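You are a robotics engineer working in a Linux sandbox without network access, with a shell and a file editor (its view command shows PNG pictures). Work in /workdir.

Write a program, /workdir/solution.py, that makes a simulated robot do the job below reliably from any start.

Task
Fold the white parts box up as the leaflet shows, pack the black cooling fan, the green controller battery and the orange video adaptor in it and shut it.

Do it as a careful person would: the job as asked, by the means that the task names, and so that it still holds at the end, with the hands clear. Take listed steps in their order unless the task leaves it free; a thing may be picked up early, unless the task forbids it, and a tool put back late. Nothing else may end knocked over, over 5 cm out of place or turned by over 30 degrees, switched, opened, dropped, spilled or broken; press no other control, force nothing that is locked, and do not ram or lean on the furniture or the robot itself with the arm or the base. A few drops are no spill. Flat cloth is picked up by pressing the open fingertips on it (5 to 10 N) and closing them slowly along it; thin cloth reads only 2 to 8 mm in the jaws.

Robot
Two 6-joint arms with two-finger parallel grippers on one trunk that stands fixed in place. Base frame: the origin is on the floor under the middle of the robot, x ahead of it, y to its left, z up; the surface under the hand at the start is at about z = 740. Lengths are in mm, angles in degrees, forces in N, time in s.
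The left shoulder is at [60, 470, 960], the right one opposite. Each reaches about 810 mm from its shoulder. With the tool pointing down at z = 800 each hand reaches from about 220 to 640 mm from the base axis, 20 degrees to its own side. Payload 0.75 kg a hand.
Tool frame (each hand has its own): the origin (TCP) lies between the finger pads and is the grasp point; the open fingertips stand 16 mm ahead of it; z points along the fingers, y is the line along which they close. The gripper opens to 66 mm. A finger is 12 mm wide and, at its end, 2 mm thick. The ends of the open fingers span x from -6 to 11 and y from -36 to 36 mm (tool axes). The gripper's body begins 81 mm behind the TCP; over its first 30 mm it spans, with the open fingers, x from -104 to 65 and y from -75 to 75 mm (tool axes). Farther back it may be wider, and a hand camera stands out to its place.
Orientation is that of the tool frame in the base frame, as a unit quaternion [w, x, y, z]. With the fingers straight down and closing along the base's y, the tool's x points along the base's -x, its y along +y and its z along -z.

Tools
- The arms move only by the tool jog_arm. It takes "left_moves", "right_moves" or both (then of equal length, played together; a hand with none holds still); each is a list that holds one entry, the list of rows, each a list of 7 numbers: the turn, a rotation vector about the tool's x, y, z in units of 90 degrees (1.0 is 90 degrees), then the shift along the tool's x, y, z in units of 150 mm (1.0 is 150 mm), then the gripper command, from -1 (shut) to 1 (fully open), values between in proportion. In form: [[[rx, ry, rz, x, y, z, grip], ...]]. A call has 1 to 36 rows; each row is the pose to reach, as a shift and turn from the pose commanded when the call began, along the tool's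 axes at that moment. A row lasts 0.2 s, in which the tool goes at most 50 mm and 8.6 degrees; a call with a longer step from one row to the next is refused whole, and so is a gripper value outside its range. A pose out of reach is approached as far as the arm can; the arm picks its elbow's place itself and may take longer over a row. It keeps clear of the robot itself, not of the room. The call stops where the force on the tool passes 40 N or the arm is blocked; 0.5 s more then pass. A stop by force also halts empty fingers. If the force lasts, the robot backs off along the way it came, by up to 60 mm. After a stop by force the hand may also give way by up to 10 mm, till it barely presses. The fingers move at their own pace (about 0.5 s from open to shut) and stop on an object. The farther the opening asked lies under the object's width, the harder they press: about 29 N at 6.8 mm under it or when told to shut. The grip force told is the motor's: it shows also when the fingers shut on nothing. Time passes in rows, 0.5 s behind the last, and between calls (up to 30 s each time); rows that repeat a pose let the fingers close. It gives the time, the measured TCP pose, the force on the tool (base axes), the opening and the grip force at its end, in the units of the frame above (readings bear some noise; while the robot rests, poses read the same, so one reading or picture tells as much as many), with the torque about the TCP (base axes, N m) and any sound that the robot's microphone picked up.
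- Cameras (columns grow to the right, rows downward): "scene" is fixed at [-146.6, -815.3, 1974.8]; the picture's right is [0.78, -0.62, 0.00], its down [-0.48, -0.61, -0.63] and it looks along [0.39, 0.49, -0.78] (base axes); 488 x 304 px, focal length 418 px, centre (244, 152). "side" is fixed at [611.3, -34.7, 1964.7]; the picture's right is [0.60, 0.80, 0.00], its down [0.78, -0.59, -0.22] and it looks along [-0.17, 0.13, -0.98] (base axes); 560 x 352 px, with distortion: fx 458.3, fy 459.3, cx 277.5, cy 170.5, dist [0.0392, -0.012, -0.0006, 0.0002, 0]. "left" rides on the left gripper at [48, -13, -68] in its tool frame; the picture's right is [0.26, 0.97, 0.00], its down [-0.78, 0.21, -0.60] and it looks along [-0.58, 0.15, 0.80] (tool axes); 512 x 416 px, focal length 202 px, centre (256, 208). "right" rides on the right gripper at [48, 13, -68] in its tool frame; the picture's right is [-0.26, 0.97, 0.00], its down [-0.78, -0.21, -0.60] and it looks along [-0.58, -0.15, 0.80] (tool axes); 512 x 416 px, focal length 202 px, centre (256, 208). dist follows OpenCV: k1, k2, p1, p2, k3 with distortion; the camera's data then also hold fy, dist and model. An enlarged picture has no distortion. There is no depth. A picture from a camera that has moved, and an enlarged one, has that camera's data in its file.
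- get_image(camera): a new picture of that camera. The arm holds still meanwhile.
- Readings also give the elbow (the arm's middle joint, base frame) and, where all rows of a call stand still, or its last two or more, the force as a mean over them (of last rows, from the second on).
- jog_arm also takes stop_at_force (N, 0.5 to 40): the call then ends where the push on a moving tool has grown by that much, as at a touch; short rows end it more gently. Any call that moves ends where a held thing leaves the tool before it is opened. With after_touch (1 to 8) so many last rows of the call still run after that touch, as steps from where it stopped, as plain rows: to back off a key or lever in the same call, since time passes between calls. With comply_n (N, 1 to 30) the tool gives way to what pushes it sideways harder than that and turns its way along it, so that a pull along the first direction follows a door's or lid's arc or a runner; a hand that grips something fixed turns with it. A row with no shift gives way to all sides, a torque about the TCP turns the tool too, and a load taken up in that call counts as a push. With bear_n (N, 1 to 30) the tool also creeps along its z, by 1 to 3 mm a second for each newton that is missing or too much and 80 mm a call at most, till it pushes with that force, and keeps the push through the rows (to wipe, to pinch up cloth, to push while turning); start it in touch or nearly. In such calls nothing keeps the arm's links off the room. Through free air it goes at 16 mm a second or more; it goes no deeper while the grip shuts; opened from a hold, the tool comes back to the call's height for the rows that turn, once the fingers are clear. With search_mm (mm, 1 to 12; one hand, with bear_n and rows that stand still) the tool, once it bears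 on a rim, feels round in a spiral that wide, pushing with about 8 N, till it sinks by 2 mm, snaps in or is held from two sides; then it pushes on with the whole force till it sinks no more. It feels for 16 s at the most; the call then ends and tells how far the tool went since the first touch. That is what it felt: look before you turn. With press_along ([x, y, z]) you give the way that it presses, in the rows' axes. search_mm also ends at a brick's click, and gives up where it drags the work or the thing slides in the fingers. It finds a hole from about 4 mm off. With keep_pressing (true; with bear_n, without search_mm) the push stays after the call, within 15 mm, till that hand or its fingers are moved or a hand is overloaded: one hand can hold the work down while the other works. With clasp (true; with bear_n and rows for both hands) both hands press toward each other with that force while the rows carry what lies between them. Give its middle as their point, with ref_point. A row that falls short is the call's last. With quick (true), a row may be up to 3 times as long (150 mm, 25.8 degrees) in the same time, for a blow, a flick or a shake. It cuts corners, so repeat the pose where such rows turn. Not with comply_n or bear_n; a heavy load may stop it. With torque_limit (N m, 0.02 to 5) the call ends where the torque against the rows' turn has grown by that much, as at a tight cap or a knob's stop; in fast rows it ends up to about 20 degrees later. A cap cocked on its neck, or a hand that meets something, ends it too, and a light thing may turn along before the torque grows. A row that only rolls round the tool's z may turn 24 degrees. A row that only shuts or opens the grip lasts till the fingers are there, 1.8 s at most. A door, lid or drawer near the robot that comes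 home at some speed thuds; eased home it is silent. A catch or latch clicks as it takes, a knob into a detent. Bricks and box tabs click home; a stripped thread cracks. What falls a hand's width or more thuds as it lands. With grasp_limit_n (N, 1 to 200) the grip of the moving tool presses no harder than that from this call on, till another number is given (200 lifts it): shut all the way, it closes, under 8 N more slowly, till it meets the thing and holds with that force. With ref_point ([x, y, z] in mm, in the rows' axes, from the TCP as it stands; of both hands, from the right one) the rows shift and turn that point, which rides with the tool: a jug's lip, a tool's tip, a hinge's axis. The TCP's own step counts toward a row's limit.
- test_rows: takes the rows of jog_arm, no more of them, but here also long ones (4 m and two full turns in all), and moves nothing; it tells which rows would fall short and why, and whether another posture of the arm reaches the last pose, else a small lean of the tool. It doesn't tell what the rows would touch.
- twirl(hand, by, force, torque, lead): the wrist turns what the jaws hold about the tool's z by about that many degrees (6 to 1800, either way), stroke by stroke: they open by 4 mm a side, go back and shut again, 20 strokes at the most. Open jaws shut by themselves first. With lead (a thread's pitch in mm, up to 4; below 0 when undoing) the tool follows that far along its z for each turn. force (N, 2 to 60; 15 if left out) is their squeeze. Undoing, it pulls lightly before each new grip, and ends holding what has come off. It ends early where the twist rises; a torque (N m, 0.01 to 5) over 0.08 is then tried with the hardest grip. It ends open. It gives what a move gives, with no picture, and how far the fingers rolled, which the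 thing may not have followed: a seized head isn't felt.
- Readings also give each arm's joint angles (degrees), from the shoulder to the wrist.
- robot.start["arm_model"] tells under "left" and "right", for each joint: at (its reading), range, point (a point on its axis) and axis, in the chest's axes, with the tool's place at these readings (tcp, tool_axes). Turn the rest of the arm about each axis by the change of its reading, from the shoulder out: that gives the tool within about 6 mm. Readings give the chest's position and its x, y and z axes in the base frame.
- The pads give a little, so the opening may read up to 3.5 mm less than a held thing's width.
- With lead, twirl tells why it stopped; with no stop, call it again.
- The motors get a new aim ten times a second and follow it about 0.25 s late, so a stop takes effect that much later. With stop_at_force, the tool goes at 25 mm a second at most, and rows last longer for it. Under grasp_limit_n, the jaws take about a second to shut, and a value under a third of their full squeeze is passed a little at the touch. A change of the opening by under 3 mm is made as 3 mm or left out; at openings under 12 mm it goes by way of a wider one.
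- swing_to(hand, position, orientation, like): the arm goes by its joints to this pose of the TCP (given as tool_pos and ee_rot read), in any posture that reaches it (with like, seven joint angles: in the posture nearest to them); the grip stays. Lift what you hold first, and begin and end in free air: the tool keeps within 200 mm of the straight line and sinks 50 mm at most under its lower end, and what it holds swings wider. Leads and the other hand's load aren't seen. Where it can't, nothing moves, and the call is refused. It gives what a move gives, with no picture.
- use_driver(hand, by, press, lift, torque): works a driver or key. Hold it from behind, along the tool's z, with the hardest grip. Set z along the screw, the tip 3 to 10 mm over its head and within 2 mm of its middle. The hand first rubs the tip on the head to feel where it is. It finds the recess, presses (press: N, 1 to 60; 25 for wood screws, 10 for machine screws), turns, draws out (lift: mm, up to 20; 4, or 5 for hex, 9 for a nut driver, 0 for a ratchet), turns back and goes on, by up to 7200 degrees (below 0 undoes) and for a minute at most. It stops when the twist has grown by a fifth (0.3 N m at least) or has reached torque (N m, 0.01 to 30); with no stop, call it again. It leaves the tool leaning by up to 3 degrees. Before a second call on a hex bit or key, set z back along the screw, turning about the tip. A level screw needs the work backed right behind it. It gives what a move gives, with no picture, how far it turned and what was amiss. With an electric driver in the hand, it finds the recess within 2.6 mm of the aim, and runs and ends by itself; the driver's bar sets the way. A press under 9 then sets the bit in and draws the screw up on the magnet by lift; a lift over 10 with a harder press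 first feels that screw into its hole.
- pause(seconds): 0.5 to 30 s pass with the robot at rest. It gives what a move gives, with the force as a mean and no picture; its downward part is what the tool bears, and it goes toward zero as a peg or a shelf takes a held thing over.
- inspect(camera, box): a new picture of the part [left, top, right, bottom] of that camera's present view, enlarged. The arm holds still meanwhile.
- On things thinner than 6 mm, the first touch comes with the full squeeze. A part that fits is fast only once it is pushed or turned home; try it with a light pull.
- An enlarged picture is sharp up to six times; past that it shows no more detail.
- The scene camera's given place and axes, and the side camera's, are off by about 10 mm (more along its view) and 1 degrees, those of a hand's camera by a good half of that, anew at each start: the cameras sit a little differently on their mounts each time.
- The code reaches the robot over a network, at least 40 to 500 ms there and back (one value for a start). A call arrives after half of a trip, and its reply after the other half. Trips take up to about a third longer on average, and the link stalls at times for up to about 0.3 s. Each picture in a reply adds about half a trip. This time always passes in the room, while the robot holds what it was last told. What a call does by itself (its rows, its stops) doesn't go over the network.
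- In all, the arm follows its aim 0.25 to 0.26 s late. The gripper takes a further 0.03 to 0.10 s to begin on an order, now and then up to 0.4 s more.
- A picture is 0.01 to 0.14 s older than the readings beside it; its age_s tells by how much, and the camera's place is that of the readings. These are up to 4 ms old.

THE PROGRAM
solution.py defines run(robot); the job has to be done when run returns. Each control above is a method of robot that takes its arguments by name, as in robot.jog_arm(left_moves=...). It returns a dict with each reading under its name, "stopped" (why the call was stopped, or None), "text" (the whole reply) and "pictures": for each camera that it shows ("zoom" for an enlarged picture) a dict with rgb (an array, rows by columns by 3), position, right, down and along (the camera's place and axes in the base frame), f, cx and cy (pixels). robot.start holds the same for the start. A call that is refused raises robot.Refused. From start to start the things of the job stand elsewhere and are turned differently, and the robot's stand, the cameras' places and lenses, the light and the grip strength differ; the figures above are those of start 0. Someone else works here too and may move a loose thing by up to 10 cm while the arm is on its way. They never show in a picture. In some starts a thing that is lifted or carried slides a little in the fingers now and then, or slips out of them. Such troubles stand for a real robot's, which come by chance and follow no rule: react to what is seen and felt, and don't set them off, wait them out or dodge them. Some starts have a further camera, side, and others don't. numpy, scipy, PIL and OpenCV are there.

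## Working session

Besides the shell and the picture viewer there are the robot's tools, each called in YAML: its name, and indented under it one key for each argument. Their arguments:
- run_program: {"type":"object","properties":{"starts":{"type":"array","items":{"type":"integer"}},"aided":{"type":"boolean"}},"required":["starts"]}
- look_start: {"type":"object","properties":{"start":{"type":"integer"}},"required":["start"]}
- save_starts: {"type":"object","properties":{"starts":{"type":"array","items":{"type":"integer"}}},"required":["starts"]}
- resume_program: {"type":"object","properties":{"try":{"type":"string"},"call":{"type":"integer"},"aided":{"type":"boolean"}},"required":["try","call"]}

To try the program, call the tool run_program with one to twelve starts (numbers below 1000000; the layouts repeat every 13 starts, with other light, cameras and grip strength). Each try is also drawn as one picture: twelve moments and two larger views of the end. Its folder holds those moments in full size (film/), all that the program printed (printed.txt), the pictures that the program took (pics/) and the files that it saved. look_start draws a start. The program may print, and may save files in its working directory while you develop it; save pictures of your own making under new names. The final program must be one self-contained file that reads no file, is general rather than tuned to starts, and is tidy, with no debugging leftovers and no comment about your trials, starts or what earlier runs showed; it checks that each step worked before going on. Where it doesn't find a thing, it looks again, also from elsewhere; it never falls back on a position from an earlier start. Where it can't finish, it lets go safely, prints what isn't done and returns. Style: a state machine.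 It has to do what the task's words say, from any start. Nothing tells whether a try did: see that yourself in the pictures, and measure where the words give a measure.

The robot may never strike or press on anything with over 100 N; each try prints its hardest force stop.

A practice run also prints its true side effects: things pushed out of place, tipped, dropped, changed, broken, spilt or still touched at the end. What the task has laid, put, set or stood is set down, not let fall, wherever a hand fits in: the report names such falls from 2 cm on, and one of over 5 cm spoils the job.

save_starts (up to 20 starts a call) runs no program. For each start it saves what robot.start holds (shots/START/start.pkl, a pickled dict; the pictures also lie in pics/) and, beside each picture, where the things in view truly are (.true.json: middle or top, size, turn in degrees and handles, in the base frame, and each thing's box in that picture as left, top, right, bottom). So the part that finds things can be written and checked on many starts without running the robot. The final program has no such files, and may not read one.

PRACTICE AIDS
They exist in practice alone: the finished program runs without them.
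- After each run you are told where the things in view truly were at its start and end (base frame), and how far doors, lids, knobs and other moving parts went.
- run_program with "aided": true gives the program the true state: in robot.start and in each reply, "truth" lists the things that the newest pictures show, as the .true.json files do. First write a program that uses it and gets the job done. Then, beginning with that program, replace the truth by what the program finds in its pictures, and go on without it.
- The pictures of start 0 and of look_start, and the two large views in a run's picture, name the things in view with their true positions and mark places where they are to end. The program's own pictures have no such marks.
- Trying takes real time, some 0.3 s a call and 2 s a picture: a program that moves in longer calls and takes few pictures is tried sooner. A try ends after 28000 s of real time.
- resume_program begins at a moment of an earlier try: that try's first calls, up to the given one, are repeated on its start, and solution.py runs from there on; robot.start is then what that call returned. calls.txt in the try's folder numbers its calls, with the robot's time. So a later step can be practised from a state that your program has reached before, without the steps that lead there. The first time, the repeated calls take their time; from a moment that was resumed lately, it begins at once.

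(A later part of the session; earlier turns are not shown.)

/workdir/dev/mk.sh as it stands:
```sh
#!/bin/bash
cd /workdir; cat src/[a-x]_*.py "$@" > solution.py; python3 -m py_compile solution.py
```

```bash
cd /workdir && cat src/m_main.py src/x_dev.py
```

```text
# ---------------------------------------------------------------- the job

# Card springs back, so each crease is folded well past where it has to rest.
# name: the least angle at rest, the angle that it is folded to, the most that the hand leans for that
FOLDS = {
    'side+': (77, 146, CRANK), 'side-': (77, 146, CRANK),
    'front ear+': (66, 134, None), 'front ear-': (66, 134, None),
    'back ear+': (80, 147, None), 'back ear-': (80, 147, None),
    'inner': (76, 146, CRANK), 'front': (45, 93, 34),
    'wing+': (84, 148, CRANK), 'wing-': (84, 148, CRANK), 'flap': (50, 105, 24),
}
EARS = ('back ear+', 'front ear+', 'front ear-', 'back ear-')
MOST_MISHAPS = 14


class Job:
    """The state machine. Each state checks its part of the job, takes one step if that is not done, and gives the
    state that comes next."""

    def __init__(self, robot):
        self.rig, self.state, self.mishaps = Rig(robot), self.calibrate, 0
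        self.tries, self.whole_folds, self.unsettled = collections.Counter(), collections.Counter(), False

    def count(self, what, most):
        self.tries[what] += 1
        if self.tries[what] > most:
            raise Hopeless(f'{what} did not work in {most} tries')

    def crease(self, *names):
        """Takes one step at one of these creases; tells whether they all rest as they should."""
        rig = self.rig
        names = [name for name in names if rig.box.folded(name) < FOLDS[name][0] - 2 * self.whole_folds[name]]
        if not names:
            return True
        jobs = {name: (ear_job if name in EARS else flap_job)(rig, name) for name in names}
        if not any(ways_here(rig, job, 3) for job in jobs.values()):
            stage(rig, [[way for part, in jobs.values() for way in part]], jobs.values())
        name = max(names, key=lambda name: (bool(ways_here(rig, jobs[name], 3)), bool(ways_here(rig, jobs[name])),
                                            rig.box.folded(name)))
        (_, goal, lean), later = FOLDS[name], [jobs[other] for other in names if other != name]
        self.count(f'folding the {name}', 14)
        if name in EARS:
            tuck_ear(rig, name, goal + min(2, self.whole_folds[name]), later)
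            self.whole_folds[name] += rig.box.folded(name) > 50
        else:
            self.whole_folds[name] += fold_flap(rig, name, goal + min(2, self.whole_folds[name]), lean, later)
        return False

    def calibrate(self):
        """getting its bearings"""
        self.count('finding the flat box', 3)
        calibrate(self.rig)
        return self.find_things

    def find_things(self):
        """finding the things to pack"""
        for name in THINGS:
            if name not in self.rig.items:
                self.count(f'finding the {name}', 3)
                find_thing(self.rig, name)
        return self.gather

    def gather(self):
        """bringing the things within reach"""
        for item in sorted(self.rig.items.values(), key=lambda item: item.middle[1]):
            if not any(grip.lean <= 20 for grip, _ in grips(self.rig, item, [self.rig.right])):
                self.count(f'moving the {item.name}', 5)
                clear_away(self.rig, item.name)
                return self.gather
        return self.fold_sides

    def fold_sides(self):
        """folding the sides up"""
        return self.tuck_ears if self.crease('side+', 'side-') else self.fold_sides

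    def tuck_ears(self):
        """folding the ears in"""
        return self.crease_inner if self.crease(*EARS) else self.tuck_ears

    def crease_inner(self):
        """creasing the inner wall"""
        return self.fold_front if self.rig.box.angle['front'] > 10 or self.crease('inner') else self.crease_inner

    def fold_front(self):
        """folding the front wall up"""
        return self.roll_in if self.crease('front') else self.fold_front

    def roll_in(self):
        """rolling the inner wall in"""
        if self.rig.box.folded('inner') > 165 and (self.rig.clicks >= 2 or self.tries['rolling the wall in'] > 2):
            return self.fold_lid_flaps
        self.count('rolling the wall in', 6)
        roll_wall(self.rig)
        return self.roll_in

    def fold_lid_flaps(self):
        """folding the lid's wings and flap in"""
        done = self.crease('back ear+', 'back ear-') and self.crease('wing+', 'wing-') and self.crease('flap')
        return self.raise_back if done else self.fold_lid_flaps

    def raise_back(self):
        """folding the back wall up"""
        if self.rig.box.angle['back'] > 28:
            return self.pack
        self.count('raising the back wall', 5)
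        raise_back(self.rig, [pack_job(self.rig), shut_job(self.rig)])
        return self.raise_back

    def pack(self):
        """packing the things"""
        rig = self.rig
        waiting = [item for item in rig.items.values() if not in_its_place(item, rig.box)
                   and not (item.inside(rig.box) and self.tries[f'packing the {item.name}'] > 2)]
        if not waiting:
            return self.shut
        item = min(waiting, key=lambda item: (not item.inside(rig.box), list(THINGS).index(item.name)))
        self.count(f'packing the {item.name}', 8)
        stage(rig, pack_job(rig), [shut_job(rig)])
        pack(rig, item.name)
        return self.pack

    def shut(self):
        """shutting the lid"""
        if lid_turn(self.rig.box) > 175:
            return None
        self.count('shutting the lid', 4)
        shut_lid(self.rig)
        return self.shut

    def settle(self):
        """Lets go, takes the hands away, and looks at what has become of the box."""
        rig = self.rig
        for arm in rig.arms:
            withdraw(rig, arm)
        if self.state not in (self.calibrate, self.find_things):
            arm = rig.left if rig.box.middle[1] > 0 else rig.right
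            rig.park(rig.other(arm))
            survey(rig, arm)

    def step(self):
        try:
            if self.unsettled:
                self.settle()
                self.unsettled = False
            self.state = self.state()
        except Hopeless:
            raise
        except Failed as failure:
            self.rig.note('MISHAP', failure)
            self.unsettled, self.mishaps = True, self.mishaps + 1
            if self.mishaps > MOST_MISHAPS:
                raise Hopeless(failure)


def withdraw(rig, arm):
    """Stops pressing, opens the fingers a little and lifts the hand, if it is down at its work."""
    if arm.at()[2] < TABLE + 75 or np.any(arm.push):
        rig.restate(arm)
        arm.stay()
        rig.play(Path(arm).to(grip=arm.opening + 14).wait(0.6), grasp_limit_n=200)
        rig.play(Path(arm).by(Z * 25 - arm.axes[:, 2] * 15, speed=50).by(Z * 50, speed=80))


def run(robot):
    job = Job(robot)
    try:
        while job.state:
            job.step()
    except Hopeless as reason:
        print(f'Not done: stopped while {job.state.__doc__}: {reason}')
    for arm in job.rig.arms:
        with contextlib.suppress(Failed):
            withdraw(job.rig, arm)
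            job.rig.park(arm)

import pickle, time, os, sys, traceback, io
np.set_printoptions(precision=1, suppress=True, linewidth=250)
TRUE={'side+':'right side','side-':'left side','front ear+':'right front ear','front ear-':'left front ear','back ear+':'right back ear','back ear-':'left back ear','front':'front wall','top':'wall top','inner':'inner wall','back':'back wall','lid':'lid','wing+':'right lid wing','wing-':'left lid wing','flap':'lid flap'}
NAMES={'fan':'black cooling fan','battery':'green controller battery','adaptor':'orange video adaptor'}
HELP=False
_call=Rig.call
def _dev_call(rig, tool, **k):
    r=_call(rig, tool, **k)
    if not hasattr(rig,'truth'): rig.truth={}; rig.fresh=set(); rig.calls=0
    rig.calls+=1; rig.t=r.get('time_s',getattr(rig,'t',0)); rig.fresh=set()
    for t in r.get('truth',[]):
        n=t['name'].replace('white parts box ',''); rig.truth[n]=t; rig.fresh.add(n)
    for l in r['text'].split('\n'):
        if 'sound' in l or 'heard' in l or 'click' in l or 'thud' in l or 'short' in l or 'stopped in' in l: _write(f'   !! #{rig.calls} '+re.sub('the commanded pose.*|, approached as far as the arm can|\\(the readings.*','',l)[:130]+f" F{rig.left.force} {rig.right.force}")
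    return r
Rig.call=_dev_call
def _write(m): open('log.txt','a').write(m+'\n')
def _note(rig,*a): _write(f"{getattr(rig,'t',0):.0f}s "+' '.join(f'{x:.1f}' if isinstance(x,float) else str(x) for x in a))
Rig.note=_note
def _log(rig,tag,arm=None):
    b=rig.truth.get('white parts box',{'centre':[*rig.box.middle],'yaw':rig.box.yaw}); ang={k:round(rig.truth[v]['now']) for k,v in TRUE.items() if v in rig.fresh and abs(rig.truth[v]['now'])>1.5}
    last=getattr(rig,'shown',{}); ch={k:v for k,v in ang.items() if abs(last.get(k,0)-v)>1}; rig.shown={**last,**ch}
    m=f"#{rig.calls} {tag}: {[int(v) for v in b['centre']]} {b['yaw']:.0f}"+(f" t{b['tilt']}" if b.get('tilt') else '')+' '+' '.join(f'{k}={v}' for k,v in ch.items())
    if arm: m+=f" | {arm.name[0]} e{arm.at()-arm.goal()} F{np.round(arm.force).astype(int)} w{arm.opening} g{arm.squeeze}"
    if arm and np.any(rig.other(arm).push): o=rig.other(arm); m+=f" || e{o.at()-o.goal()} F{np.round(o.force).astype(int)}"
    rig.note(m)
Rig.log=_log
def aided(rig): return 'white parts box' in rig.truth and rig.box.place[0]!=440
def true_box(rig):
    t=rig.truth['white parts box']; v=vec(*t['centre'][:2],t['yaw'])
    if not hasattr(rig,'shift'): rig.shift=rig.box.place-v; rig.shift[2]=wrap(rig.shift[2])
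    b=rig.box.placed(*(v+rig.shift))
    for k,n in TRUE.items():
        if n in rig.truth: b.angle[k]=rig.truth[n]['now']
    return b
def _slip(rig,arm,c):
    if aided(rig): n=Crease(true_box(rig),c.name,c.hand); a=arm.at(c.finger(INNER,arm.opening)); rig.note('      A inside',-(a-n.origin)@n.out,'z',a[2]-TABLE,'tilt',np.degrees(np.arcsin(arm.axes[:,2]@n.out)))
Rig.slip=_slip
_view=Rig.view
def _dev_view(rig,arm):
    v=_view(rig,arm); v.call=rig.calls; RIG[:]=[rig]; return v
Rig.view=_dev_view; RIG=[]
def keep(rig,v,**k):
    b=true_box(rig) if aided(rig) else rig.box
    pickle.dump(dict(rgb=v.rgb,f=v.focal,cx=v.centre[0]+.5,cy=v.centre[1]+.5,position=v.place,right=v.axes[:,0],down=v.axes[:,1],along=v.axes[:,2],box=tuple(b.place),angle=b.angle,**k),open(f'v{v.call:04d}.pkl','wb'))
_fit_box=fit_box; _recognise=recognise_box
def report(F,view,box,doubts,wide):
    rig=RIG[0]; b=F.box; m=f"  see #{view.call}{'' if wide else ' hov'} n{F.count} {F.share:.2f} "; un=[n for n in doubts if not F.shows(n)]
    ok=F.count>(90 if wide else 50) and F.share>(0.72 if wide else 0.66) and not un
    if wide: keep(rig,view,guess=(tuple(box.place),dict(box.angle)),doubts=dict(doubts),search=(28,9))
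    if not aided(rig): rig.note(m,b.place,*[f'{n}={b.folded(n):.0f}' for n in doubts],'' if ok else f'REJECTED {un}'); return F
    t=true_box(rig); d=t.local(b.middle)[:2]; dy=wrap(b.yaw-t.yaw); da={n:b.folded(n)-t.folded(n) for n in CREASES if n!='top'}
    off=np.linalg.norm(d)>5 or abs(dy)>2.5 or (wide and max(map(abs,da.values()))>9)
    rig.note(m+f'd{d} {dy:.1f}',*[f'{n}={t.folded(n):.0f}{v:+.0f}' for n,v in da.items() if n in doubts or (wide and abs(v)>4)],'WRONG' if off and ok else '' if ok else f'REJECTED {un}')
    if off and ok and HELP: F.box=t
    return F
def fit_box(view,box,doubts,shift,turn):
    F=_fit_box(view,box,doubts,shift,turn); return F if shift else report(F,view,box,doubts,False)
def recognise_box(view,box,doubts): return report(_recognise(view,box,doubts),view,box,doubts,True)
_note_items=note_items
def note_items(rig,view):
    names=_note_items(rig,view); s=''
    for n in names:
        it=rig.items[n]
        if NAMES[n] in rig.truth and hasattr(rig,'shift'):
            t=rig.truth[NAMES[n]]; e=np.linalg.norm(it.middle[:2]-t['centre'][:2]-rig.shift[:2]); s+=f" {n} {e:.0f}/{wrap(it.yaw-t['yaw'],it.symmetry):.0f}"+(' BADITEM' if e>12 else '')
        else: s+=f' {n} {it.middle[:2]} {it.yaw:.0f}'
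    if sys._getframe(1).f_code.co_name!='survey' or 'BAD' in s: rig.note(f'  items #{view.call}'+s); keep(rig,view,items={n:rig.truth.get(v) for n,v in NAMES.items()},shift=getattr(rig,'shift',None))
    return names
_slide=slide_box
def slide_box(rig,hold,place): rig.log(f"--- slide {hold.arm.name} {'pinch' if hold.how is None else 'push'} {hold.poses[0][0]} to {place}"); _slide(rig,hold,place)
_calibrate=calibrate
def calibrate(rig):
    st=rig.robot.start; f='/workdir/cal/'+'_'.join(f'{v:.0f}' for v in st['left_tool_pos']+st['right_tool_pos'])+f"_{int(st['pictures']['scene']['rgb'].mean())}.pkl"
    if CACHE and os.path.exists(f):
        d=pickle.load(open(f,'rb')); rig.box=Box(*d['box']); rig.far_limit=d['far']
        for arm in rig.arms: arm.error,arm.mount=d[arm.name]; arm.true=arm.chain.corrected(arm.error)
        for arm in reversed(rig.arms): rig.park(arm)
    else:
        _calibrate(rig); pickle.dump(dict(box=tuple(rig.box.place),far=rig.far_limit,**{a.name:(a.error,a.mount) for a in rig.arms}),open(f,'wb'))
    rig.picture('scene')
    if aided(rig): true_box(rig); rig.note('shift',rig.shift)
CACHE=True
class _P(pickle.Pickler):
    def persistent_id(s,o):
        if o is s.robot: return 'robot'
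        if isinstance(o,type) and globals().get(o.__name__) is o and o.__name__ in('Rig','Arm','Chain','Box','Item','View','Job'): return o.__name__
class _U(pickle.Unpickler):
    def persistent_load(s,n): return s.robot if n=='robot' else globals()[n]
def save_job(job):
    f=open(f'job{job.rig.calls:04d}.pkl','wb'); p=_P(f); p.robot=job.rig.robot; views=[a.open_view for a in job.rig.arms]
    for a in job.rig.arms: a.open_view=None
    p.dump({**job.__dict__,'state':job.state.__name__}); f.close()
    for a,v in zip(job.rig.arms,views): a.open_view=v
    if not os.path.exists('open.pkl'): f=open('open.pkl','wb'); p=_P(f); p.robot=job.rig.robot; p.dump(views); f.close()
def load_job(robot,path):
    u=_U(open(path,'rb')); u.robot=robot; job=Job.__new__(Job); job.__dict__.update(u.load()); job.state=getattr(job,job.state)
    u=_U(open(os.path.dirname(path)+'/open.pkl','rb')); u.robot=robot
    for a,v in zip(job.rig.arms,u.load()): a.open_view=v; a.read(robot.start)
    return job
_step=Job.step; _init=Job.__init__; RESUME={}; UNTIL=None; LIMIT=3600; MISHAPS=6
def _dev_step(job):
    if job.state.__name__==UNTIL or job.rig.t>LIMIT or job.mishaps>MISHAPS: raise Hopeless('dev stop')
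    save_job(job); job.rig.note(f'STATE {job.state.__name__} #{job.rig.calls} cpu {time.process_time():.0f}')
    try: _step(job)
    except Failed: raise
    except Exception: _write('CRASH '+traceback.format_exc()); raise Hopeless('crash')
def _dev_init(job,robot):
    for path in RESUME:
        old=load_job(robot,f'/workdir/runs/{path}.pkl')
        if len(RESUME)==1 or abs(old.rig.t-robot.start['time_s'])<60:
            job.__dict__.update(old.__dict__); job.state=getattr(job,old.state.__name__); job.unsettled=True; job.mishaps=0
            for a in job.rig.arms: a.stay(); job.rig.restate(a)
            return
    _init(job,robot)
Job.step=_dev_step; Job.__init__=_dev_init
```

```bash
cd /workdir && cat src/a_geom.py src/b_box.py
```

```text
import collections
import contextlib
import copy
import itertools
import re

import cv2
import numpy as np
from scipy.ndimage import map_coordinates
from scipy.optimize import least_squares
from scipy.spatial.transform import Rotation

# ---------------------------------------------------------------- geometry (mm, degrees, N)

X, Y, Z = np.eye(3)
TABLE = 740.0


def vec(*values):
    return np.array(values, float)


def unit(v):
    v = np.asarray(v, float)
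    return v / np.linalg.norm(v, axis=-1, keepdims=True)


def sin(angle):
    return np.sin(np.radians(angle))


def cos(angle):
    return np.cos(np.radians(angle))


def wrap(angle, period=360.0):
    return (angle + period / 2) % period - period / 2


def rot(axis, angle):
    x, y, z = unit(axis)
    k = np.array([[0, -z, y], [z, 0, -x], [-y, x, 0]])
    return np.eye(3) + sin(angle) * k + (1 - cos(angle)) * (k @ k)


def rotvec(R):
    return np.degrees(Rotation.from_matrix(R).as_rotvec())


def from_rotvec(v):
    return Rotation.from_rotvec(np.radians(v)).as_matrix()


def from_quat(q):
    return Rotation.from_quat([q[1], q[2], q[3], q[0]]).as_matrix()


def to_quat(R):
    return np.roll(Rotation.from_matrix(R).as_quat(), 1).tolist()


def orthonormal(M):
    u, _, vt = np.linalg.svd(M)
    return u @ vt


def frame(z, y):
    """The axes of a tool whose fingers point along z and close along y."""
    z = unit(z)
    y = unit(y - z * np.dot(y, z))
    return np.column_stack([np.cross(y, z), y, z])


class Failed(Exception):
    """A step did not work."""


class Stopped(Failed):
    """The robot ended a move because it met too much force."""


class Unreachable(Failed):
    """The arm cannot get there; nothing has moved."""


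class Hopeless(Failed):
    """A step has failed too often."""


class Chain:
    """Kinematics of one arm, from the robot's own model of it."""
    JOINTS = [0, 1, 3, 4, 5, 6]

    def __init__(self, model, chest):
        self.zero = np.array(model['at'], float)[self.JOINTS]
        self.range = np.array(model['range'], float)[self.JOINTS]
        self.points = np.array(model['point'])[self.JOINTS] + chest
        self.axes = unit(np.array(model['axis'])[self.JOINTS])
        self.tcp = np.array(model['tcp']) + chest
        self.tool = orthonormal(np.array(model['tool_axes']).T)
        self.offsets, self.upright = np.zeros(6), self.links(np.zeros(6))

    def corrected(self, error):
        """The arm as it truly is. error: joint offsets, shift and turn of the base, shift and turn of the tool."""
        new, turn, shoulder = copy.copy(self), from_rotvec(error[9:12]), self.points[1]
        new.zero, new.offsets = self.zero - error[:6], error[:6]
        new.points = (self.points - shoulder) @ turn.T + shoulder + error[6:9]
        new.axes = self.axes @ turn.T
        new.tcp = turn @ (self.tcp + self.tool @ error[12:15] - shoulder) + shoulder + error[6:9]
        new.tool = turn @ self.tool @ from_rotvec(error[15:18])
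        return new

    def links(self, q):
        """The tool's pose, and the place and axis of each joint."""
        R, t, points, axes = np.eye(3), np.zeros(3), [], []
        for point, axis, angle in zip(self.points, self.axes, q - self.zero):
            points.append(R @ point + t)
            axes.append(R @ axis)
            turn = rot(axis, angle)
            t, R = t + R @ (point - turn @ point), R @ turn
        return R @ self.tcp + t, R @ self.tool, np.array(points), np.array(axes)

    def pose(self, q):
        return self.links(q)[:2]

    def solve(self, p, R, q):
        """The joint angles near q for a pose, and by how much they miss it."""
        q = np.array(q, float)
        for _ in range(40):
            here, axes_here, points, axes = self.links(q)
            miss = np.r_[p - here, 3 * rotvec(R @ axes_here.T)]
            if np.abs(miss).max() < 0.01:
                break
            J = np.vstack([np.radians(np.cross(axes, here - points).T), 3 * axes.T])
            step = np.linalg.solve(J.T @ J + 1e-3 * np.eye(6), J.T @ miss)
            q += step * min(1, 15 / np.abs(step).max())
        return q, np.abs(miss).max()

    def estimate(self, p, R, longest=np.inf):
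        """Nearly the joint angles for each of many poses, with the elbow up (nan where the wrist would be too far
        from the shoulder)."""
        tcp, tool, joints, axes = self.upright
        upper = joints[2] - joints[1]
        a, b = np.linalg.norm(upper), np.linalg.norm(joints[4] - joints[2])
        wrist = p - np.linalg.norm(tcp - joints[4]) * R[..., 2] - joints[1]
        span = np.linalg.norm(wrist, axis=-1)
        heading, lean = np.arctan2(wrist[..., 1], wrist[..., 0]), np.arccos(wrist[..., 2] / span)
        shoulder = lean - np.arccos(np.clip((a * a + span ** 2 - b * b) / (2 * a * span), -1, 1))
        shoulder -= np.arctan2(upper[0], upper[2])
        forearm = lean + np.arccos(np.clip((b * b + span ** 2 - a * a) / (2 * b * span), -1, 1))
        turn = Rotation.from_euler('ZY', np.c_[heading.ravel(), forearm.ravel()]).as_matrix()
        M = (turn.transpose(0, 2, 1) @ R.reshape(-1, 3, 3) @ tool.T).reshape(R.shape)
        q = np.stack([heading, shoulder, forearm - shoulder, np.arctan2(M[..., 1, 2], M[..., 0, 2]),
                      np.arccos(np.clip(M[..., 2, 2], -1, 1)), np.arctan2(M[..., 2, 1], -M[..., 2, 0])], -1)
        q = wrap(np.degrees(q) * np.sign(axes.sum(1)) - self.offsets)
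        return np.where(span[..., None] < min(a + b, longest), q, np.nan)

    def margin(self, q):
        return np.nan_to_num(np.minimum(q - self.range[:, 0], self.range[:, 1] - q).min(-1), nan=-90)


# ---------------------------------------------------------------- the box

CARD = 2.8


def mirrored(outline):
    return [(-u, v) for u, v in reversed(outline)]


def symmetric(outline):
    return outline + mirrored(outline)


SIDE = [(86.5, -73.2), (131, -73.2), (131, 73.2), (86.5, 73.2)]
FRONT_EAR = [(89, -73.2), (89, -131.3), (119, -131.3), (129, -113), (129, -73.2)]
BACK_EAR = [(129, 73.2), (129, 106.5), (118, 125.6), (89, 125.6), (89, 73.2)]
WING = [(81.7, 129), (91, 133.5), (100, 142), (110, 155), (118.8, 169), (118.8, 244), (81.7, 257.3)]
SLOT = [(29.7, -72.5), (29.7, -67.5), (66.5, -67.5), (66.5, -72.5)]

# The flat blank in the floor's axes (u across, v toward the lid).
# name: the panel it hangs on, the middle of the crease, the way from there onto it, the outline
PANELS = {
    'floor': (None, (0, 0), (0, 1), symmetric([(86.5, -76.6), (86.5, 76.6)])),
    'side+': ('floor', (86.5, 0), (1, 0), SIDE),
    'side-': ('floor', (-86.5, 0), (-1, 0), mirrored(SIDE)),
    'front ear+': ('side+', (109, -73.2), (0, -1), FRONT_EAR),
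    'front ear-': ('side-', (-109, -73.2), (0, -1), mirrored(FRONT_EAR)),
    'back ear+': ('side+', (109, 73.2), (0, 1), BACK_EAR),
    'back ear-': ('side-', (-109, 73.2), (0, 1), mirrored(BACK_EAR)),
    'front': ('floor', (0, -76.6), (0, -1), symmetric([(86.5, -121.7), (86.5, -76.6)])),
    'top': ('front', (0, -121.7), (0, -1), symmetric([(83.5, -128.4), (83.5, -121.7)])),
    'inner': ('top', (0, -128.4), (0, -1),
              symmetric([(31, -171), (31.5, -174), (64, -174), (64.5, -171), (80.4, -171), (83.5, -128.4)])),
    'back': ('floor', (0, 76.6), (0, 1), symmetric([(86, 76.6), (86, 121.7)])),
    'lid': ('back', (0, 121.7), (0, 1), symmetric([(81.7, 121.7), (81.7, 264.8)])),
    'wing+': ('lid', (81.7, 203), (1, 0), WING),
    'wing-': ('lid', (-81.7, 203), (-1, 0), mirrored(WING)),
    'flap': ('lid', (0, 264.8), (0, 1), symmetric([(77, 264.8), (65.5, 301.3)])),
}


def ancestry(name):
    return [name] + ancestry(PANELS[name][0]) if name else []


def outline_samples(name, step=4.0):
    """Points along a panel's outline: place, outward normal, and whether the card is cut there."""
    shapes = [np.float32(panel[3]) for panel in PANELS.values()]
    _, crease, way, outline = PANELS[name]
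    rows = []
    for loop in [outline] + ([SLOT, mirrored(SLOT)] if name == 'floor' else []):
        for a, b in zip(np.array(loop, float), np.roll(loop, -1, axis=0)):
            normal, count = unit(b - a)[::-1] * (1, -1), int(np.linalg.norm(b - a) // step)
            for point in a + (b - a) * (np.arange(count)[:, None] + 0.5) / count:
                beyond = tuple(map(float, point + normal / 2))
                cut = loop is not outline or not any(cv2.pointPolygonTest(s, beyond, False) > 0 for s in shapes)
                if cut or abs(np.dot(point - crease, way)) < 0.1:
                    rows.append([*point, CARD / 2, *normal, 0, cut])
    rows = np.array(rows)
    return rows[:, :3], rows[:, 3:6], rows[:, 6] > 0


def convex(outline):
    """The outward normals of an outline's convex hull, and how far out each side lies."""
    hull = cv2.convexHull(np.float32(outline))[:, 0]
    normals = unit(np.roll(hull, -1, axis=0) - hull)[:, ::-1] * (1, -1)
    return normals, (hull * normals).sum(1)


SAMPLES = {name: outline_samples(name) for name in PANELS}
HULLS = {name: convex(panel[3]) for name, panel in PANELS.items()}
CREASES = list(PANELS)[1:]
CARRIED = {name: [other for other in PANELS if name in ancestry(other)] for name in PANELS}


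class Box:
    """Where the box lies and how far each crease is folded."""

    def __init__(self, x, y, yaw):
        self.middle, self.yaw = vec(x, y, TABLE), yaw
        self.angle = {name: 0.0 for name in PANELS}

    @property
    def axes(self):
        return rot(Z, self.yaw)

    @property
    def place(self):
        return vec(*self.middle[:2], self.yaw)

    def at(self, u, v, height=0.0):
        return self.middle + self.axes @ (u, v, height)

    def local(self, point):
        return (point - self.middle) @ self.axes

    def placed(self, x, y, yaw):
        new = Box(x, y, yaw)
        new.angle = dict(self.angle)
        return new

    def folded(self, name):
        """A crease's angle. The two creases of the wall's narrow top count as one, the inner wall's."""
        return self.angle[name] + self.angle['top'] * (name == 'inner')

    def fold(self, name, angle):
        if name == 'inner':
            self.angle['top'] = np.interp(angle, (0, 60, 76, 100, 178), (0, 3, 10, 42, 79))
        self.angle[name] = angle - self.angle['top'] * (name == 'inner')

    def frames(self):
        """For each panel, the turn and shift that take its flat coordinates into the room."""
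        frames = {'floor': (self.axes, self.middle)}
        for name, (parent, crease, way, _) in list(PANELS.items())[1:]:
            turn, pivot = rot(np.cross((*way, 0), Z), self.angle[name]), vec(*crease, CARD / 2)
            R, t = frames[parent]
            frames[name] = R @ turn, R @ (pivot - turn @ pivot) + t
        return frames

    def spheres(self):
        """The box's outlines as spheres, to keep clear of."""
        points = np.vstack([SAMPLES[name][0][::4] @ R.T + t for name, (R, t) in self.frames().items()])
        return np.c_[points, np.full(len(points), 6.0)]

    def hides(self, eye, points):
        """Which of the points the card hides from the eye."""
        hidden = np.zeros(len(points), bool)
        for name, (R, t) in self.frames().items():
            start, ends = (eye - t) @ R - Z * CARD / 2, (points - t) @ R - Z * CARD / 2
            behind = ends[:, 2] * np.sign(start[2]) < -0.6 * CARD
            hits = start[:2] + (ends[behind] - start)[:, :2] * (start[2] / (start[2] - ends[behind, 2:]))
            hidden[behind] |= (hits @ HULLS[name][0].T - HULLS[name][1]).max(1) < 1.5
        return hidden

    def edges(self, eye, names=PANELS):
        """The edges of these panels that show from the eye: points, tangents, the way to the darker side, whether
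        that way is certain, and the panel of each."""
        parts, frames = [], self.frames()
        for name in names:
            (points, normals, cut), (R, t) = SAMPLES[name], frames[name]
            points, normals = points @ R.T + t, normals @ R.T
            inside = np.sign(R[:, 2] @ (eye - points[0]))
            face, bend = R[:, 2] * inside, np.tan(np.radians(min(self.angle[name], 100) / 2))
            rim_shows = cut & (((eye - points) * normals).sum(1) > 0)
            on_table = cut & (points[:, 2] < TABLE + 2 * CARD) & (abs(face[2]) > 0.98)
            tangents, panel = np.cross(face, normals), np.full(len(cut), name, object)
            near = points + (face - normals * ~cut[:, None] * bend * max(inside, -0.4)) * CARD / 2
            columns = near, tangents, np.where(rim_shows[:, None], normals - face, normals), rim_shows | on_table, panel
            parts.append([column[cut | (self.angle[name] > 35)] for column in columns])
            wide = rim_shows & ((unit(eye - points) * normals).sum(1) > 0.45) & (points[:, 2] > TABLE + 2 * CARD)
            columns = points - face * CARD / 2, tangents, face + 0 * normals, wide, panel
            parts.append([column[wide] for column in columns])
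        columns = [np.concatenate(column) for column in zip(*parts)]
        shown = ~self.hides(eye, columns[0])
        return [column[shown] for column in columns]

    def turning(self, points, owners):
        """For each crease: how far these points, which lie on those panels, move for a degree of folding."""
        frames, moves = self.frames(), []
        for name in CREASES:
            (_, crease, way, _), (R, t) = PANELS[name], frames[PANELS[name][0]]
            swing = np.cross(R @ np.cross((*way, 0), Z), points - (R @ (*crease, CARD / 2) + t))
            moves.append(np.radians(swing) * np.isin(owners, CARRIED[name])[:, None])
        return np.array(moves)


# ---------------------------------------------------------------- the things to pack

HEIGHT = 16.0
THINGS = {  # name: length, width, place in the box (u, v), the most that the hand may lean there
    'battery': (54, 34, (-37, 31), 30),
    'adaptor': (52, 32, (37, 31), 30),
    'fan': (50, 50, (0, -29), 20),
}


class Item:
    """A thing to pack, with its length along the yaw."""

    def __init__(self, name, x, y, yaw, floor=0.0):
        self.name, self.middle, self.yaw = name, vec(x, y, TABLE + floor), yaw
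        self.length, self.width, self.slot, self.most_lean = THINGS[name]
        self.symmetry = 90 if self.length == self.width else 180

    def corners(self):
        half = vec(self.length, self.width) / 2
        points = [(*((half - cut) * signs), z) for signs in itertools.product((-1, 1), repeat=2)
                  for cut in ((0, 2.5), (2.5, 0)) for z in (0, HEIGHT)]
        return self.middle + points @ rot(Z, self.yaw).T

    def spheres(self):
        spots = itertools.product(*(np.linspace(8 - size / 2, size / 2 - 8, 4) for size in (self.length, self.width)))
        return np.array([(*(self.middle + rot(Z, self.yaw) @ (*spot, HEIGHT / 2)), 9.0) for spot in spots])

    def inside(self, box):
        return bool(np.all(np.abs(box.local(self.middle)[:2]) < (75, 62)))
```

```bash
cd /workdir && cat src/d_arm.py src/d_look.py
```

```text
# ---------------------------------------------------------------- the arms

TIP = vec(2, 0, 16)                                 # between the fingertips, in the tool's axes
OPEN = 66.0
STIFFNESS = vec(65, 265, 255, 85, 150, 30)          # of each joint, N m per radian
SAG = vec(0, 0.137, 0.11, 0.6, 0.3, 0)              # degrees per N m of the arm's weight
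FRICTION = vec(0.09, 0.29, 0.24, 0.18, 0.22, 0.2)   # degrees, without load
MOST_FELT = 30.0                                    # force and friction together stay well under the robot's stop
STAND_FRONT, STAND_TOP, BASE_RADIUS = 187.0, 840.0, 120.0
TABLE_END = 475.0
GUARD = np.array([(0, 0, -19, 35), (0, 32, -73, 32), (0, -32, -73, 32), (-75, 0, -113, 29)])    # kept off the robot


def hand_spheres(side, opening):
    """The hand as spheres (x, y, z, radius) in the tool's axes: the fingers first."""
    spheres = [(x, k * (opening / 2 + y), z, r) for k in (-1, 1)
               for x, y, z, r in ((2, 1, 12, 4), (2, 4, 2, 6), (1, 8, -12, 9), (0, 14, -30, 13), (-3, 21, -55, 19))]
    spheres += [(x, y, -103, 22) for x in (-12, 8) for y in (-55, -28, 0, 28, 55)]
    spheres += [(-50, 0, -120, 20), (-80, 0, -108, 28), (53, -13 * side, -75, 16), (35, -8 * side, -98, 10),
                (0, 0, -140, 30), (0, 0, -175, 30)]
    return np.array(spheres, float)


def gap(a, b):
    return (np.linalg.norm(a[:, None, :3] - b[:, :3], axis=2) - a[:, None, 3] - b[:, 3]).min()


class Arm:
    """One arm: what it reads, where it truly is, and what it has been told."""

    def __init__(self, name, start):
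        self.name, self.side = name, 1 if name == 'left' else -1
        self.chain = self.true = Chain(start['arm_model'][name], np.array(start['chest position']))
        self.read(start)
        view = View(start['pictures'][name])
        self.mount = (view.place - self.reading[0]) @ self.reading[1], self.reading[1].T @ view.axes
        self.sightings, self.error, self.open_view = [], np.zeros(18), view
        self.grip, self.heading, self.command = float(np.clip(self.opening, 0, OPEN)), np.zeros(6), self.reading
        self.stay()

    def read(self, reply):
        self.reading = np.array(reply[self.name + '_tool_pos']), from_quat(reply[self.name + '_ee_rot'])
        self.q = self.chain.solve(*self.reading, np.array(reply[self.name + '_joint angles'])[Chain.JOINTS])[0]
        self.force = np.array(reply[self.name + '_force'])
        self.opening, self.squeeze = reply[self.name + '_opening'], reply[self.name + '_grasp_force']

    def stay(self):
        """Takes the measured pose as the commanded one."""
        self.goal_q, self.push, self.trim = self.q.copy(), np.zeros(3), np.zeros(6)

    def at(self, point=TIP):
        p, R = self.true.pose(self.q)
        return p + R @ point

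    @property
    def axes(self):
        return self.true.pose(self.q)[1]

    def goal(self, point=TIP):
        p, R = self.true.pose(self.goal_q)
        return p + R @ point

    @property
    def goal_axes(self):
        return self.true.pose(self.goal_q)[1]

    def camera(self, q, chain=None):
        p, R = (chain or self.true).pose(q)
        return p + R @ self.mount[0], R @ self.mount[1]

    def foreseen(self, q):
        """A view from that posture, which tells where things would show and what the open fingers would hide."""
        view = copy.copy(self.open_view)
        view.place, view.axes = self.camera(q)
        return view

    def spheres(self, q, opening=OPEN):
        p, R, joints, _ = self.true.links(q)
        hand = hand_spheres(self.side, opening)
        links = [(*(joints[a] + (joints[b] - joints[a]) * t), r)
                 for a, b, r in ((1, 2, 38), (2, 4, 33)) for t in np.linspace(0.2, 1, 8)]
        return np.vstack([np.c_[hand[:, :3] @ R.T + p, hand[:, 3]], links])

    def posture(self, tip, R):
        """The joint angles that reach this pose with room to spare, or None."""
        q = self.true.estimate(tip - R @ TIP, R)
        if self.true.margin(q) > 0:
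            q, miss = self.true.solve(tip - R @ TIP, R, q)
            if miss < 0.1 and self.true.margin(q) > 1.5 and q[4] > 5:
                return q
        return None

    def give(self, q):
        """By how many degrees each joint gives for a newton at the fingertips, along each axis of the room."""
        p, R, joints, axes = self.true.links(q)
        return np.degrees(np.cross(axes, p + R @ TIP - joints) / 1000 / STIFFNESS[:, None])

    def sag(self, q):
        """By how many degrees each joint gives under the arm's weight."""
        p, R, joints, axes = self.true.links(q)
        masses = ((0.69, joints[2], 2), (0.58, joints[4], 4), (0.8, p - 110 * R[:, 2], 6))
        return SAG * 9.81e-3 * sum(mass * np.cross(axes, point - joints)[:, 2] * (np.arange(6) < count)
                                   for mass, point, count in masses)

    def aim(self, q, push):
        """The joint command that brings the soft arm to q and makes it push with that force."""
        self.heading = np.clip(self.heading + (q - self.goal_q) / 0.08, -1, 1)
        self.goal_q, self.push = q, push
        axes, give = self.true.links(q)[3], self.give(q)
        sag, bend = self.sag(q), give @ push
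        rub = (FRICTION + np.abs(0.5 * sag + 0.2 * bend)) * self.heading
        if np.any(push):
            wrench = np.c_[give, np.degrees(axes / STIFFNESS[:, None]) * 0.1]
            felt = push + np.linalg.solve(wrench.T @ wrench + 1e-5 * np.eye(6), wrench.T @ rub)[:3]
            along = felt @ unit(push)
            rub -= give @ unit(push) * max(0, along - np.sqrt(max(MOST_FELT ** 2 - felt @ felt + along ** 2, 200)))
        return q + sag + bend + rub + self.trim


class Path:
    """Rows of a fifth of a second for one arm, from its present goal on."""

    def __init__(self, arm):
        self.arm, self.rows = arm, []
        self.q, self.grip, self.push = arm.goal_q, arm.grip, arm.push

    def to(self, place=None, axes=None, grip=None, push=None, point=TIP, speed=120, turn=30, rows=1):
        """Takes that point of the tool straight to the place, while the tool turns to the axes."""
        p, R = self.arm.true.pose(self.q)
        start, first_grip, first_push = p + R @ point, self.grip, self.push
        shift = np.zeros(3) if place is None else place - start
        spin = np.zeros(3) if axes is None else rotvec(R.T @ axes)
        self.grip = first_grip if grip is None else float(np.clip(grip, 0, OPEN))
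        self.push = first_push if push is None else np.asarray(push, float)
        count = max(rows, int(np.ceil(max(np.linalg.norm(shift) / speed, np.linalg.norm(spin) / turn,
                                          np.linalg.norm(self.push - first_push) / 40) * 5 - 1e-3)))
        for share in np.arange(1, count + 1) / count:
            now = R @ from_rotvec(spin * share)
            self.q, miss = self.arm.true.solve(start + shift * share - now @ point, now, self.q)
            if miss > 1 or self.arm.true.margin(self.q) < 0.5:
                raise Unreachable(f'the {self.arm.name} arm cannot reach {np.round(start + shift * share)}')
            self.rows.append((self.q, first_grip + (self.grip - first_grip) * share,
                              first_push + (self.push - first_push) * share))
        return self

    def swing(self, goal):
        """Goes to these joint angles, all joints together."""
        shares = np.linspace(0, 1, 41)
        poses = [self.arm.true.pose(self.q + (goal - self.q) * share) for share in shares]
        steps = [max(np.linalg.norm(p1 - p0) / 40, np.linalg.norm(rotvec(R0.T @ R1)) / 7.8, np.abs(goal - self.q).max() / 560)
                 for (p0, R0), (p1, R1) in zip(poses, poses[1:])]
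        lengths = np.r_[0, np.cumsum(steps)]
        for share in np.interp(np.linspace(0, lengths[-1], int(lengths[-1]) + 2)[1:], lengths, shares):
            self.rows.append((self.q + (goal - self.q) * share, self.grip, self.push))
        self.q = self.rows[-1][0]
        return self

    def by(self, shift, **options):
        p, R = self.arm.true.pose(self.q)
        return self.to(p + R @ TIP + shift, **options)

    def wait(self, seconds):
        return self.to(rows=int(round(seconds * 5)))


class Rig:
    """Both arms and the cameras."""

    def __init__(self, robot):
        self.robot, self.random = robot, np.random.default_rng(0)
        self.box, self.doubts, self.items, self.clicks = Box(440, 120, 0), {}, {}, 0
        self.caution = 0.0          # more room to plan for, once the robot has found a pose out of reach
        self.far_limit = 620.0      # what stands at the back of the table begins beyond this
        self.left, self.right = self.arms = Arm('left', robot.start), Arm('right', robot.start)
        for arm in self.arms:
            self.restate(arm)

    def other(self, arm):
        return self.right if arm is self.left else self.left

    def call(self, tool, **arguments):
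        try:
            reply = getattr(self.robot, tool)(**arguments)
        except self.robot.Refused as refusal:
            raise Failed(f'{tool} was refused: {refusal}')
        self.clicks += sum(heard.count('click') for heard in re.findall('heard:(.*)', reply['text']))
        if 'left_tool_pos' in reply:
            for arm in self.arms:
                arm.read(reply)
        return reply

    def play(self, path, **options):
        """Plays the path. What shifts between the jaws as the card folds is no reason to stop."""
        arm, waiting = path.arm, list(path.rows)
        while waiting:
            (p0, R0), rows = arm.command, []
            for q, arm.grip, push in waiting[:36]:
                p, R = arm.chain.pose(arm.aim(q, push))
                spin = rotvec(arm.command[1].T @ R)
                R = arm.command[1] @ from_rotvec(spin * min(1, 8.5 / (np.linalg.norm(spin) + 1e-9)))
                p = arm.command[0] + (p - arm.command[0]) * min(1, 49 / (np.linalg.norm(p - arm.command[0]) + 1e-9))
                arm.command = p, R
                rows.append([*(rotvec(R0.T @ R) / 90).tolist(), *((p - p0) @ R0 / 150).tolist(), arm.grip / 33 - 1])
            reply = self.call('jog_arm', **{arm.name + '_moves': [rows]}, **options)
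            shifted = re.search(r'in row (\d+).*held thing left', reply['stopped'] or '')
            short = max(map(float, re.findall(r'short by ([\d.]+) mm', reply['text'])), default=0)
            if reply['stopped']:
                self.restate(self.other(arm))
                self.go(self.other(arm))
            if reply['stopped'] or 'out of reach' in reply['text']:
                self.restate(arm)
            if reply['stopped'] and not shifted:
                arm.stay()
                raise Stopped(reply['stopped'])
            if short > 8:
                arm.stay()
                self.caution = min(self.caution + 5, 15)
                raise Failed('a pose was out of reach')
            waiting = waiting[max(1, int(shifted[1]) - 1) if shifted else 36:]

    def restate(self, arm):
        """Makes the commanded pose known again: the rows of a move count from it, and no reading tells it."""
        arm.command = arm.chain.pose(arm.q + arm.sag(arm.q))
        self.call('swing_to', hand=arm.name, position=arm.command[0].tolist(), orientation=to_quat(arm.command[1]),
                  like=np.insert(arm.q, 2, 0).tolist())

    def go(self, arm, place=None, axes=None, **options):
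        self.play(Path(arm).to(place, axes, **options))

    def insist(self, arm, tolerance=1.2, most=12.0):
        """Commands the soft arm beyond its goal, by no more than so many millimetres, till it truly stands there."""
        for _ in range(4):
            if np.linalg.norm(arm.at() - arm.goal()) < tolerance:
                return True
            arm.trim = arm.trim + 0.7 * (arm.goal_q - arm.q)
            p, R = arm.true.pose(arm.goal_q + arm.trim)
            arm.trim *= min(1, most / np.linalg.norm(p + R @ TIP - arm.goal()))
            self.go(arm, rows=2)
        return np.linalg.norm(arm.at() - arm.goal()) < 2 * tolerance

    def pause(self, seconds):
        self.call('pause', seconds=seconds)

    def picture(self, camera):
        return self.call('get_image', camera=camera)['pictures'][camera]

    def view(self, arm):
        picture = self.picture(arm.name)
        return View(picture, *arm.camera(arm.q))

    def room_gap(self, arm, p, R):
        """How far the hand, in each of these poses, keeps from the stand, the arm's own base and the leaflet."""
        spheres, shoulder = np.r_[GUARD, hand_spheres(arm.side, 40)[10:]], arm.true.points[1]
        x, y, z = np.moveaxis(p[..., None, :] + spheres[:, :3] @ np.swapaxes(R, -1, -2), -1, 0)
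        robot = np.minimum(np.hypot(np.maximum(x - STAND_FRONT, 0), np.maximum(z - STAND_TOP, 0)),
                           np.hypot(x - shoulder[0], y - shoulder[1]) - BASE_RADIUS) - spheres[:, 3]
        leaflet = self.far_limit + 0.35 * (z - TABLE) - x - spheres[:, 3]
        return np.minimum(robot.min(-1) - 6, leaflet[..., len(GUARD):].min(-1))

    def clearance(self, arm, q, things, opening=None):
        """How far the arm keeps from the room, the things on the table and the other arm."""
        spheres, other = arm.spheres(q, opening or arm.grip), self.other(arm)
        hand = spheres[:-16]
        return min((hand[:, 2] - hand[:, 3]).min() - TABLE - 18, self.room_gap(arm, *arm.true.pose(q)),
                   gap(spheres, other.spheres(other.goal_q, other.grip)) - 15, gap(hand, things))

    def travel(self, arm, q):
        """Goes through free air to these joint angles, by way of higher poses where the direct way is not clear."""
        things = self.box.spheres()
        need = min(15, self.clearance(arm, arm.goal_q, things) - 2, self.clearance(arm, q, things) - 2)

        def raised(start, lift):
            p, R = arm.true.pose(start)
            toward = unit((arm.true.points[1] - p) * (1, 1, 0)) if p[0] > 400 else np.zeros(3)
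            return arm.true.solve(p + lift * (Z + toward / 3), R, start)[0]

        for up, down in ((0, 0), (70, 0), (0, 70), (70, 70), (150, 70), (70, 150), (150, 150), (230, 230)):
            route = [arm.goal_q] + [raised(arm.goal_q, up)] * bool(up) + [raised(q, down)] * bool(down) + [q]
            if all(arm.true.margin(b) > 1 and self.clearance(arm, a + (b - a) * share, things) >= need
                   for a, b in zip(route, route[1:]) for share in np.linspace(0, 1, 2 + int(np.abs(b - a).max() / 5))):
                path, arm.trim = Path(arm), np.zeros(6)
                for stop in route[1:]:
                    path.swing(stop)
                return self.play(path)
        raise Unreachable(f'the {arm.name} arm has no clear way')

    def reach(self, arm, tip, axes):
        q = arm.posture(tip, axes)
        if q is None:
            raise Unreachable(f'the {arm.name} arm cannot reach {np.round(tip)}')
        self.travel(arm, q)

    def park(self, arm):
        spot = vec(320, 520 * arm.side, TABLE + 270)
        if np.linalg.norm(arm.goal() - spot) > 15:
            self.reach(arm, spot, frame(-Z, Y))

    def open(self, arm):
        if arm.grip < OPEN:
            self.play(Path(arm).to(grip=OPEN).wait(0.4), grasp_limit_n=200)


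# ---------------------------------------------------------------- looking

SIGHT = unit(vec(-0.25, 0, 1))      # the way, in the tool's axes, in which its camera sees clear of the fingers


def apart(q, other):
    return np.linalg.norm((q - other) * (1, 1.5, 1, 0.7, 1, 0.3))


def viewpoints(rig, arm, target, near, far, spread, room=25, count=60):
    """Postures with that much room about them, from which the hand's camera looks at about the target."""
    uniform, things, found = rig.random.uniform, rig.box.spheres(), []
    z = unit(np.c_[uniform(-0.9, 0.9, (5000, 2)), -np.ones(5000)])
    y = unit(np.cross(z, uniform(-1, 1, z.shape) * (1, 1, 0)))
    axes = np.stack([np.cross(y, z), y, z], -1)
    cameras = target + uniform(-spread, spread, z.shape) * (1, 1, 0) - axes @ SIGHT * uniform(near, far, (len(z), 1))
    postures = arm.true.estimate(cameras - axes @ arm.mount[0], axes, 565)
    for q in postures[(arm.true.margin(postures) > 6) & (postures[:, 4] > 12) & (np.abs(postures[:, 3]) < 100)]:
        if len(found) < count and rig.clearance(arm, q, things) > room:
            found.append(q)
    return found


def visit(rig, arm, postures, most):
    """Takes pictures from so many of these postures, in their order, leaving out those that are like an earlier one."""
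    rig.open(arm)
    visited = []
    for q in postures:
        if len(visited) < most and all(apart(q, other) > 25 for other in visited):
            visited.append(q)
            try:
                rig.travel(arm, q)
            except Unreachable:
                continue
            yield rig.view(arm)


def note_items(rig, view):
    """Takes note of the things that the picture shows; gives their names."""
    found = {name: find_item(view, name, rig.box) for name in THINGS}
    found = {name: item for name, item in found.items() if item and np.linalg.norm(item.middle - view.place) < 480}
    rig.items.update(found)
    rig.far_limit = max([rig.far_limit] + [item.middle[0] + 30 for item in found.values()])
    return list(found)


def survey(rig, arm):
    """Measures the box, and the creases that are in doubt, from where they show best; if need be from elsewhere."""
    visited = []
    for attempt in range(5):
        box, frames = rig.box, rig.box.frames()
        spots = [frames[name][0] @ SAMPLES[name][0].mean(0) + frames[name][1] for name in rig.doubts]
        postures = viewpoints(rig, arm, np.mean([box.middle, *spots, *spots], 0), 200 + 25 * attempt, 330 + 25 * attempt, 40)
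        postures = [q for q in postures if all(apart(q, other) > 30 for other in visited)]
        postures.sort(key=lambda q: vagueness(arm.foreseen(q), box, rig.doubts) + apart(q, arm.q) / 250)
        for view in itertools.islice(visit(rig, arm, postures, 4), 1):
            visited.append(arm.q)
            fit = recognise_box(view, box, rig.doubts)
            if fit.count > 90 and fit.share > 0.62:
                rig.box = fit.box
            note_items(rig, view)
            if fit.count > 90 and fit.share > 0.75 - 0.03 * attempt:
                rig.doubts = {name: limits for name, limits in rig.doubts.items() if attempt < 2 and not fit.shows(name)}
                if not rig.doubts:
                    return
    raise Failed('the box does not show as it should')


def find_thing(rig, name):
    """Looks for a thing: first where it was last seen, then all over the table."""
    spots = [rig.items[name].middle] if name in rig.items else []
    spots += [vec(x, y, TABLE) for x, y in ((470, -150), (590, -170), (340, -120), (560, 40), (360, 60), (470, -320),
                                            (470, 220), (470, 400))]
    for spot in spots:
        arm = rig.right if spot[1] < 70 else rig.left
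        rig.park(rig.other(arm))
        postures = viewpoints(rig, arm, spot, 260, 360, 15)
        postures.sort(key=lambda q: apart(q, arm.q) / 300 + unit(spot - arm.camera(q)[0])[2])
        for view in visit(rig, arm, postures, 2):
            if name in note_items(rig, view):
                return
    raise Failed(f'the {name} does not show')
```

```bash
cd /workdir && rm -rf cal/* && dev/mk.sh dev/none.py && ls -la solution.py
```

```text
-rw-r--r-- 1 agent agent 122286 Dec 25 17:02 solution.py
```

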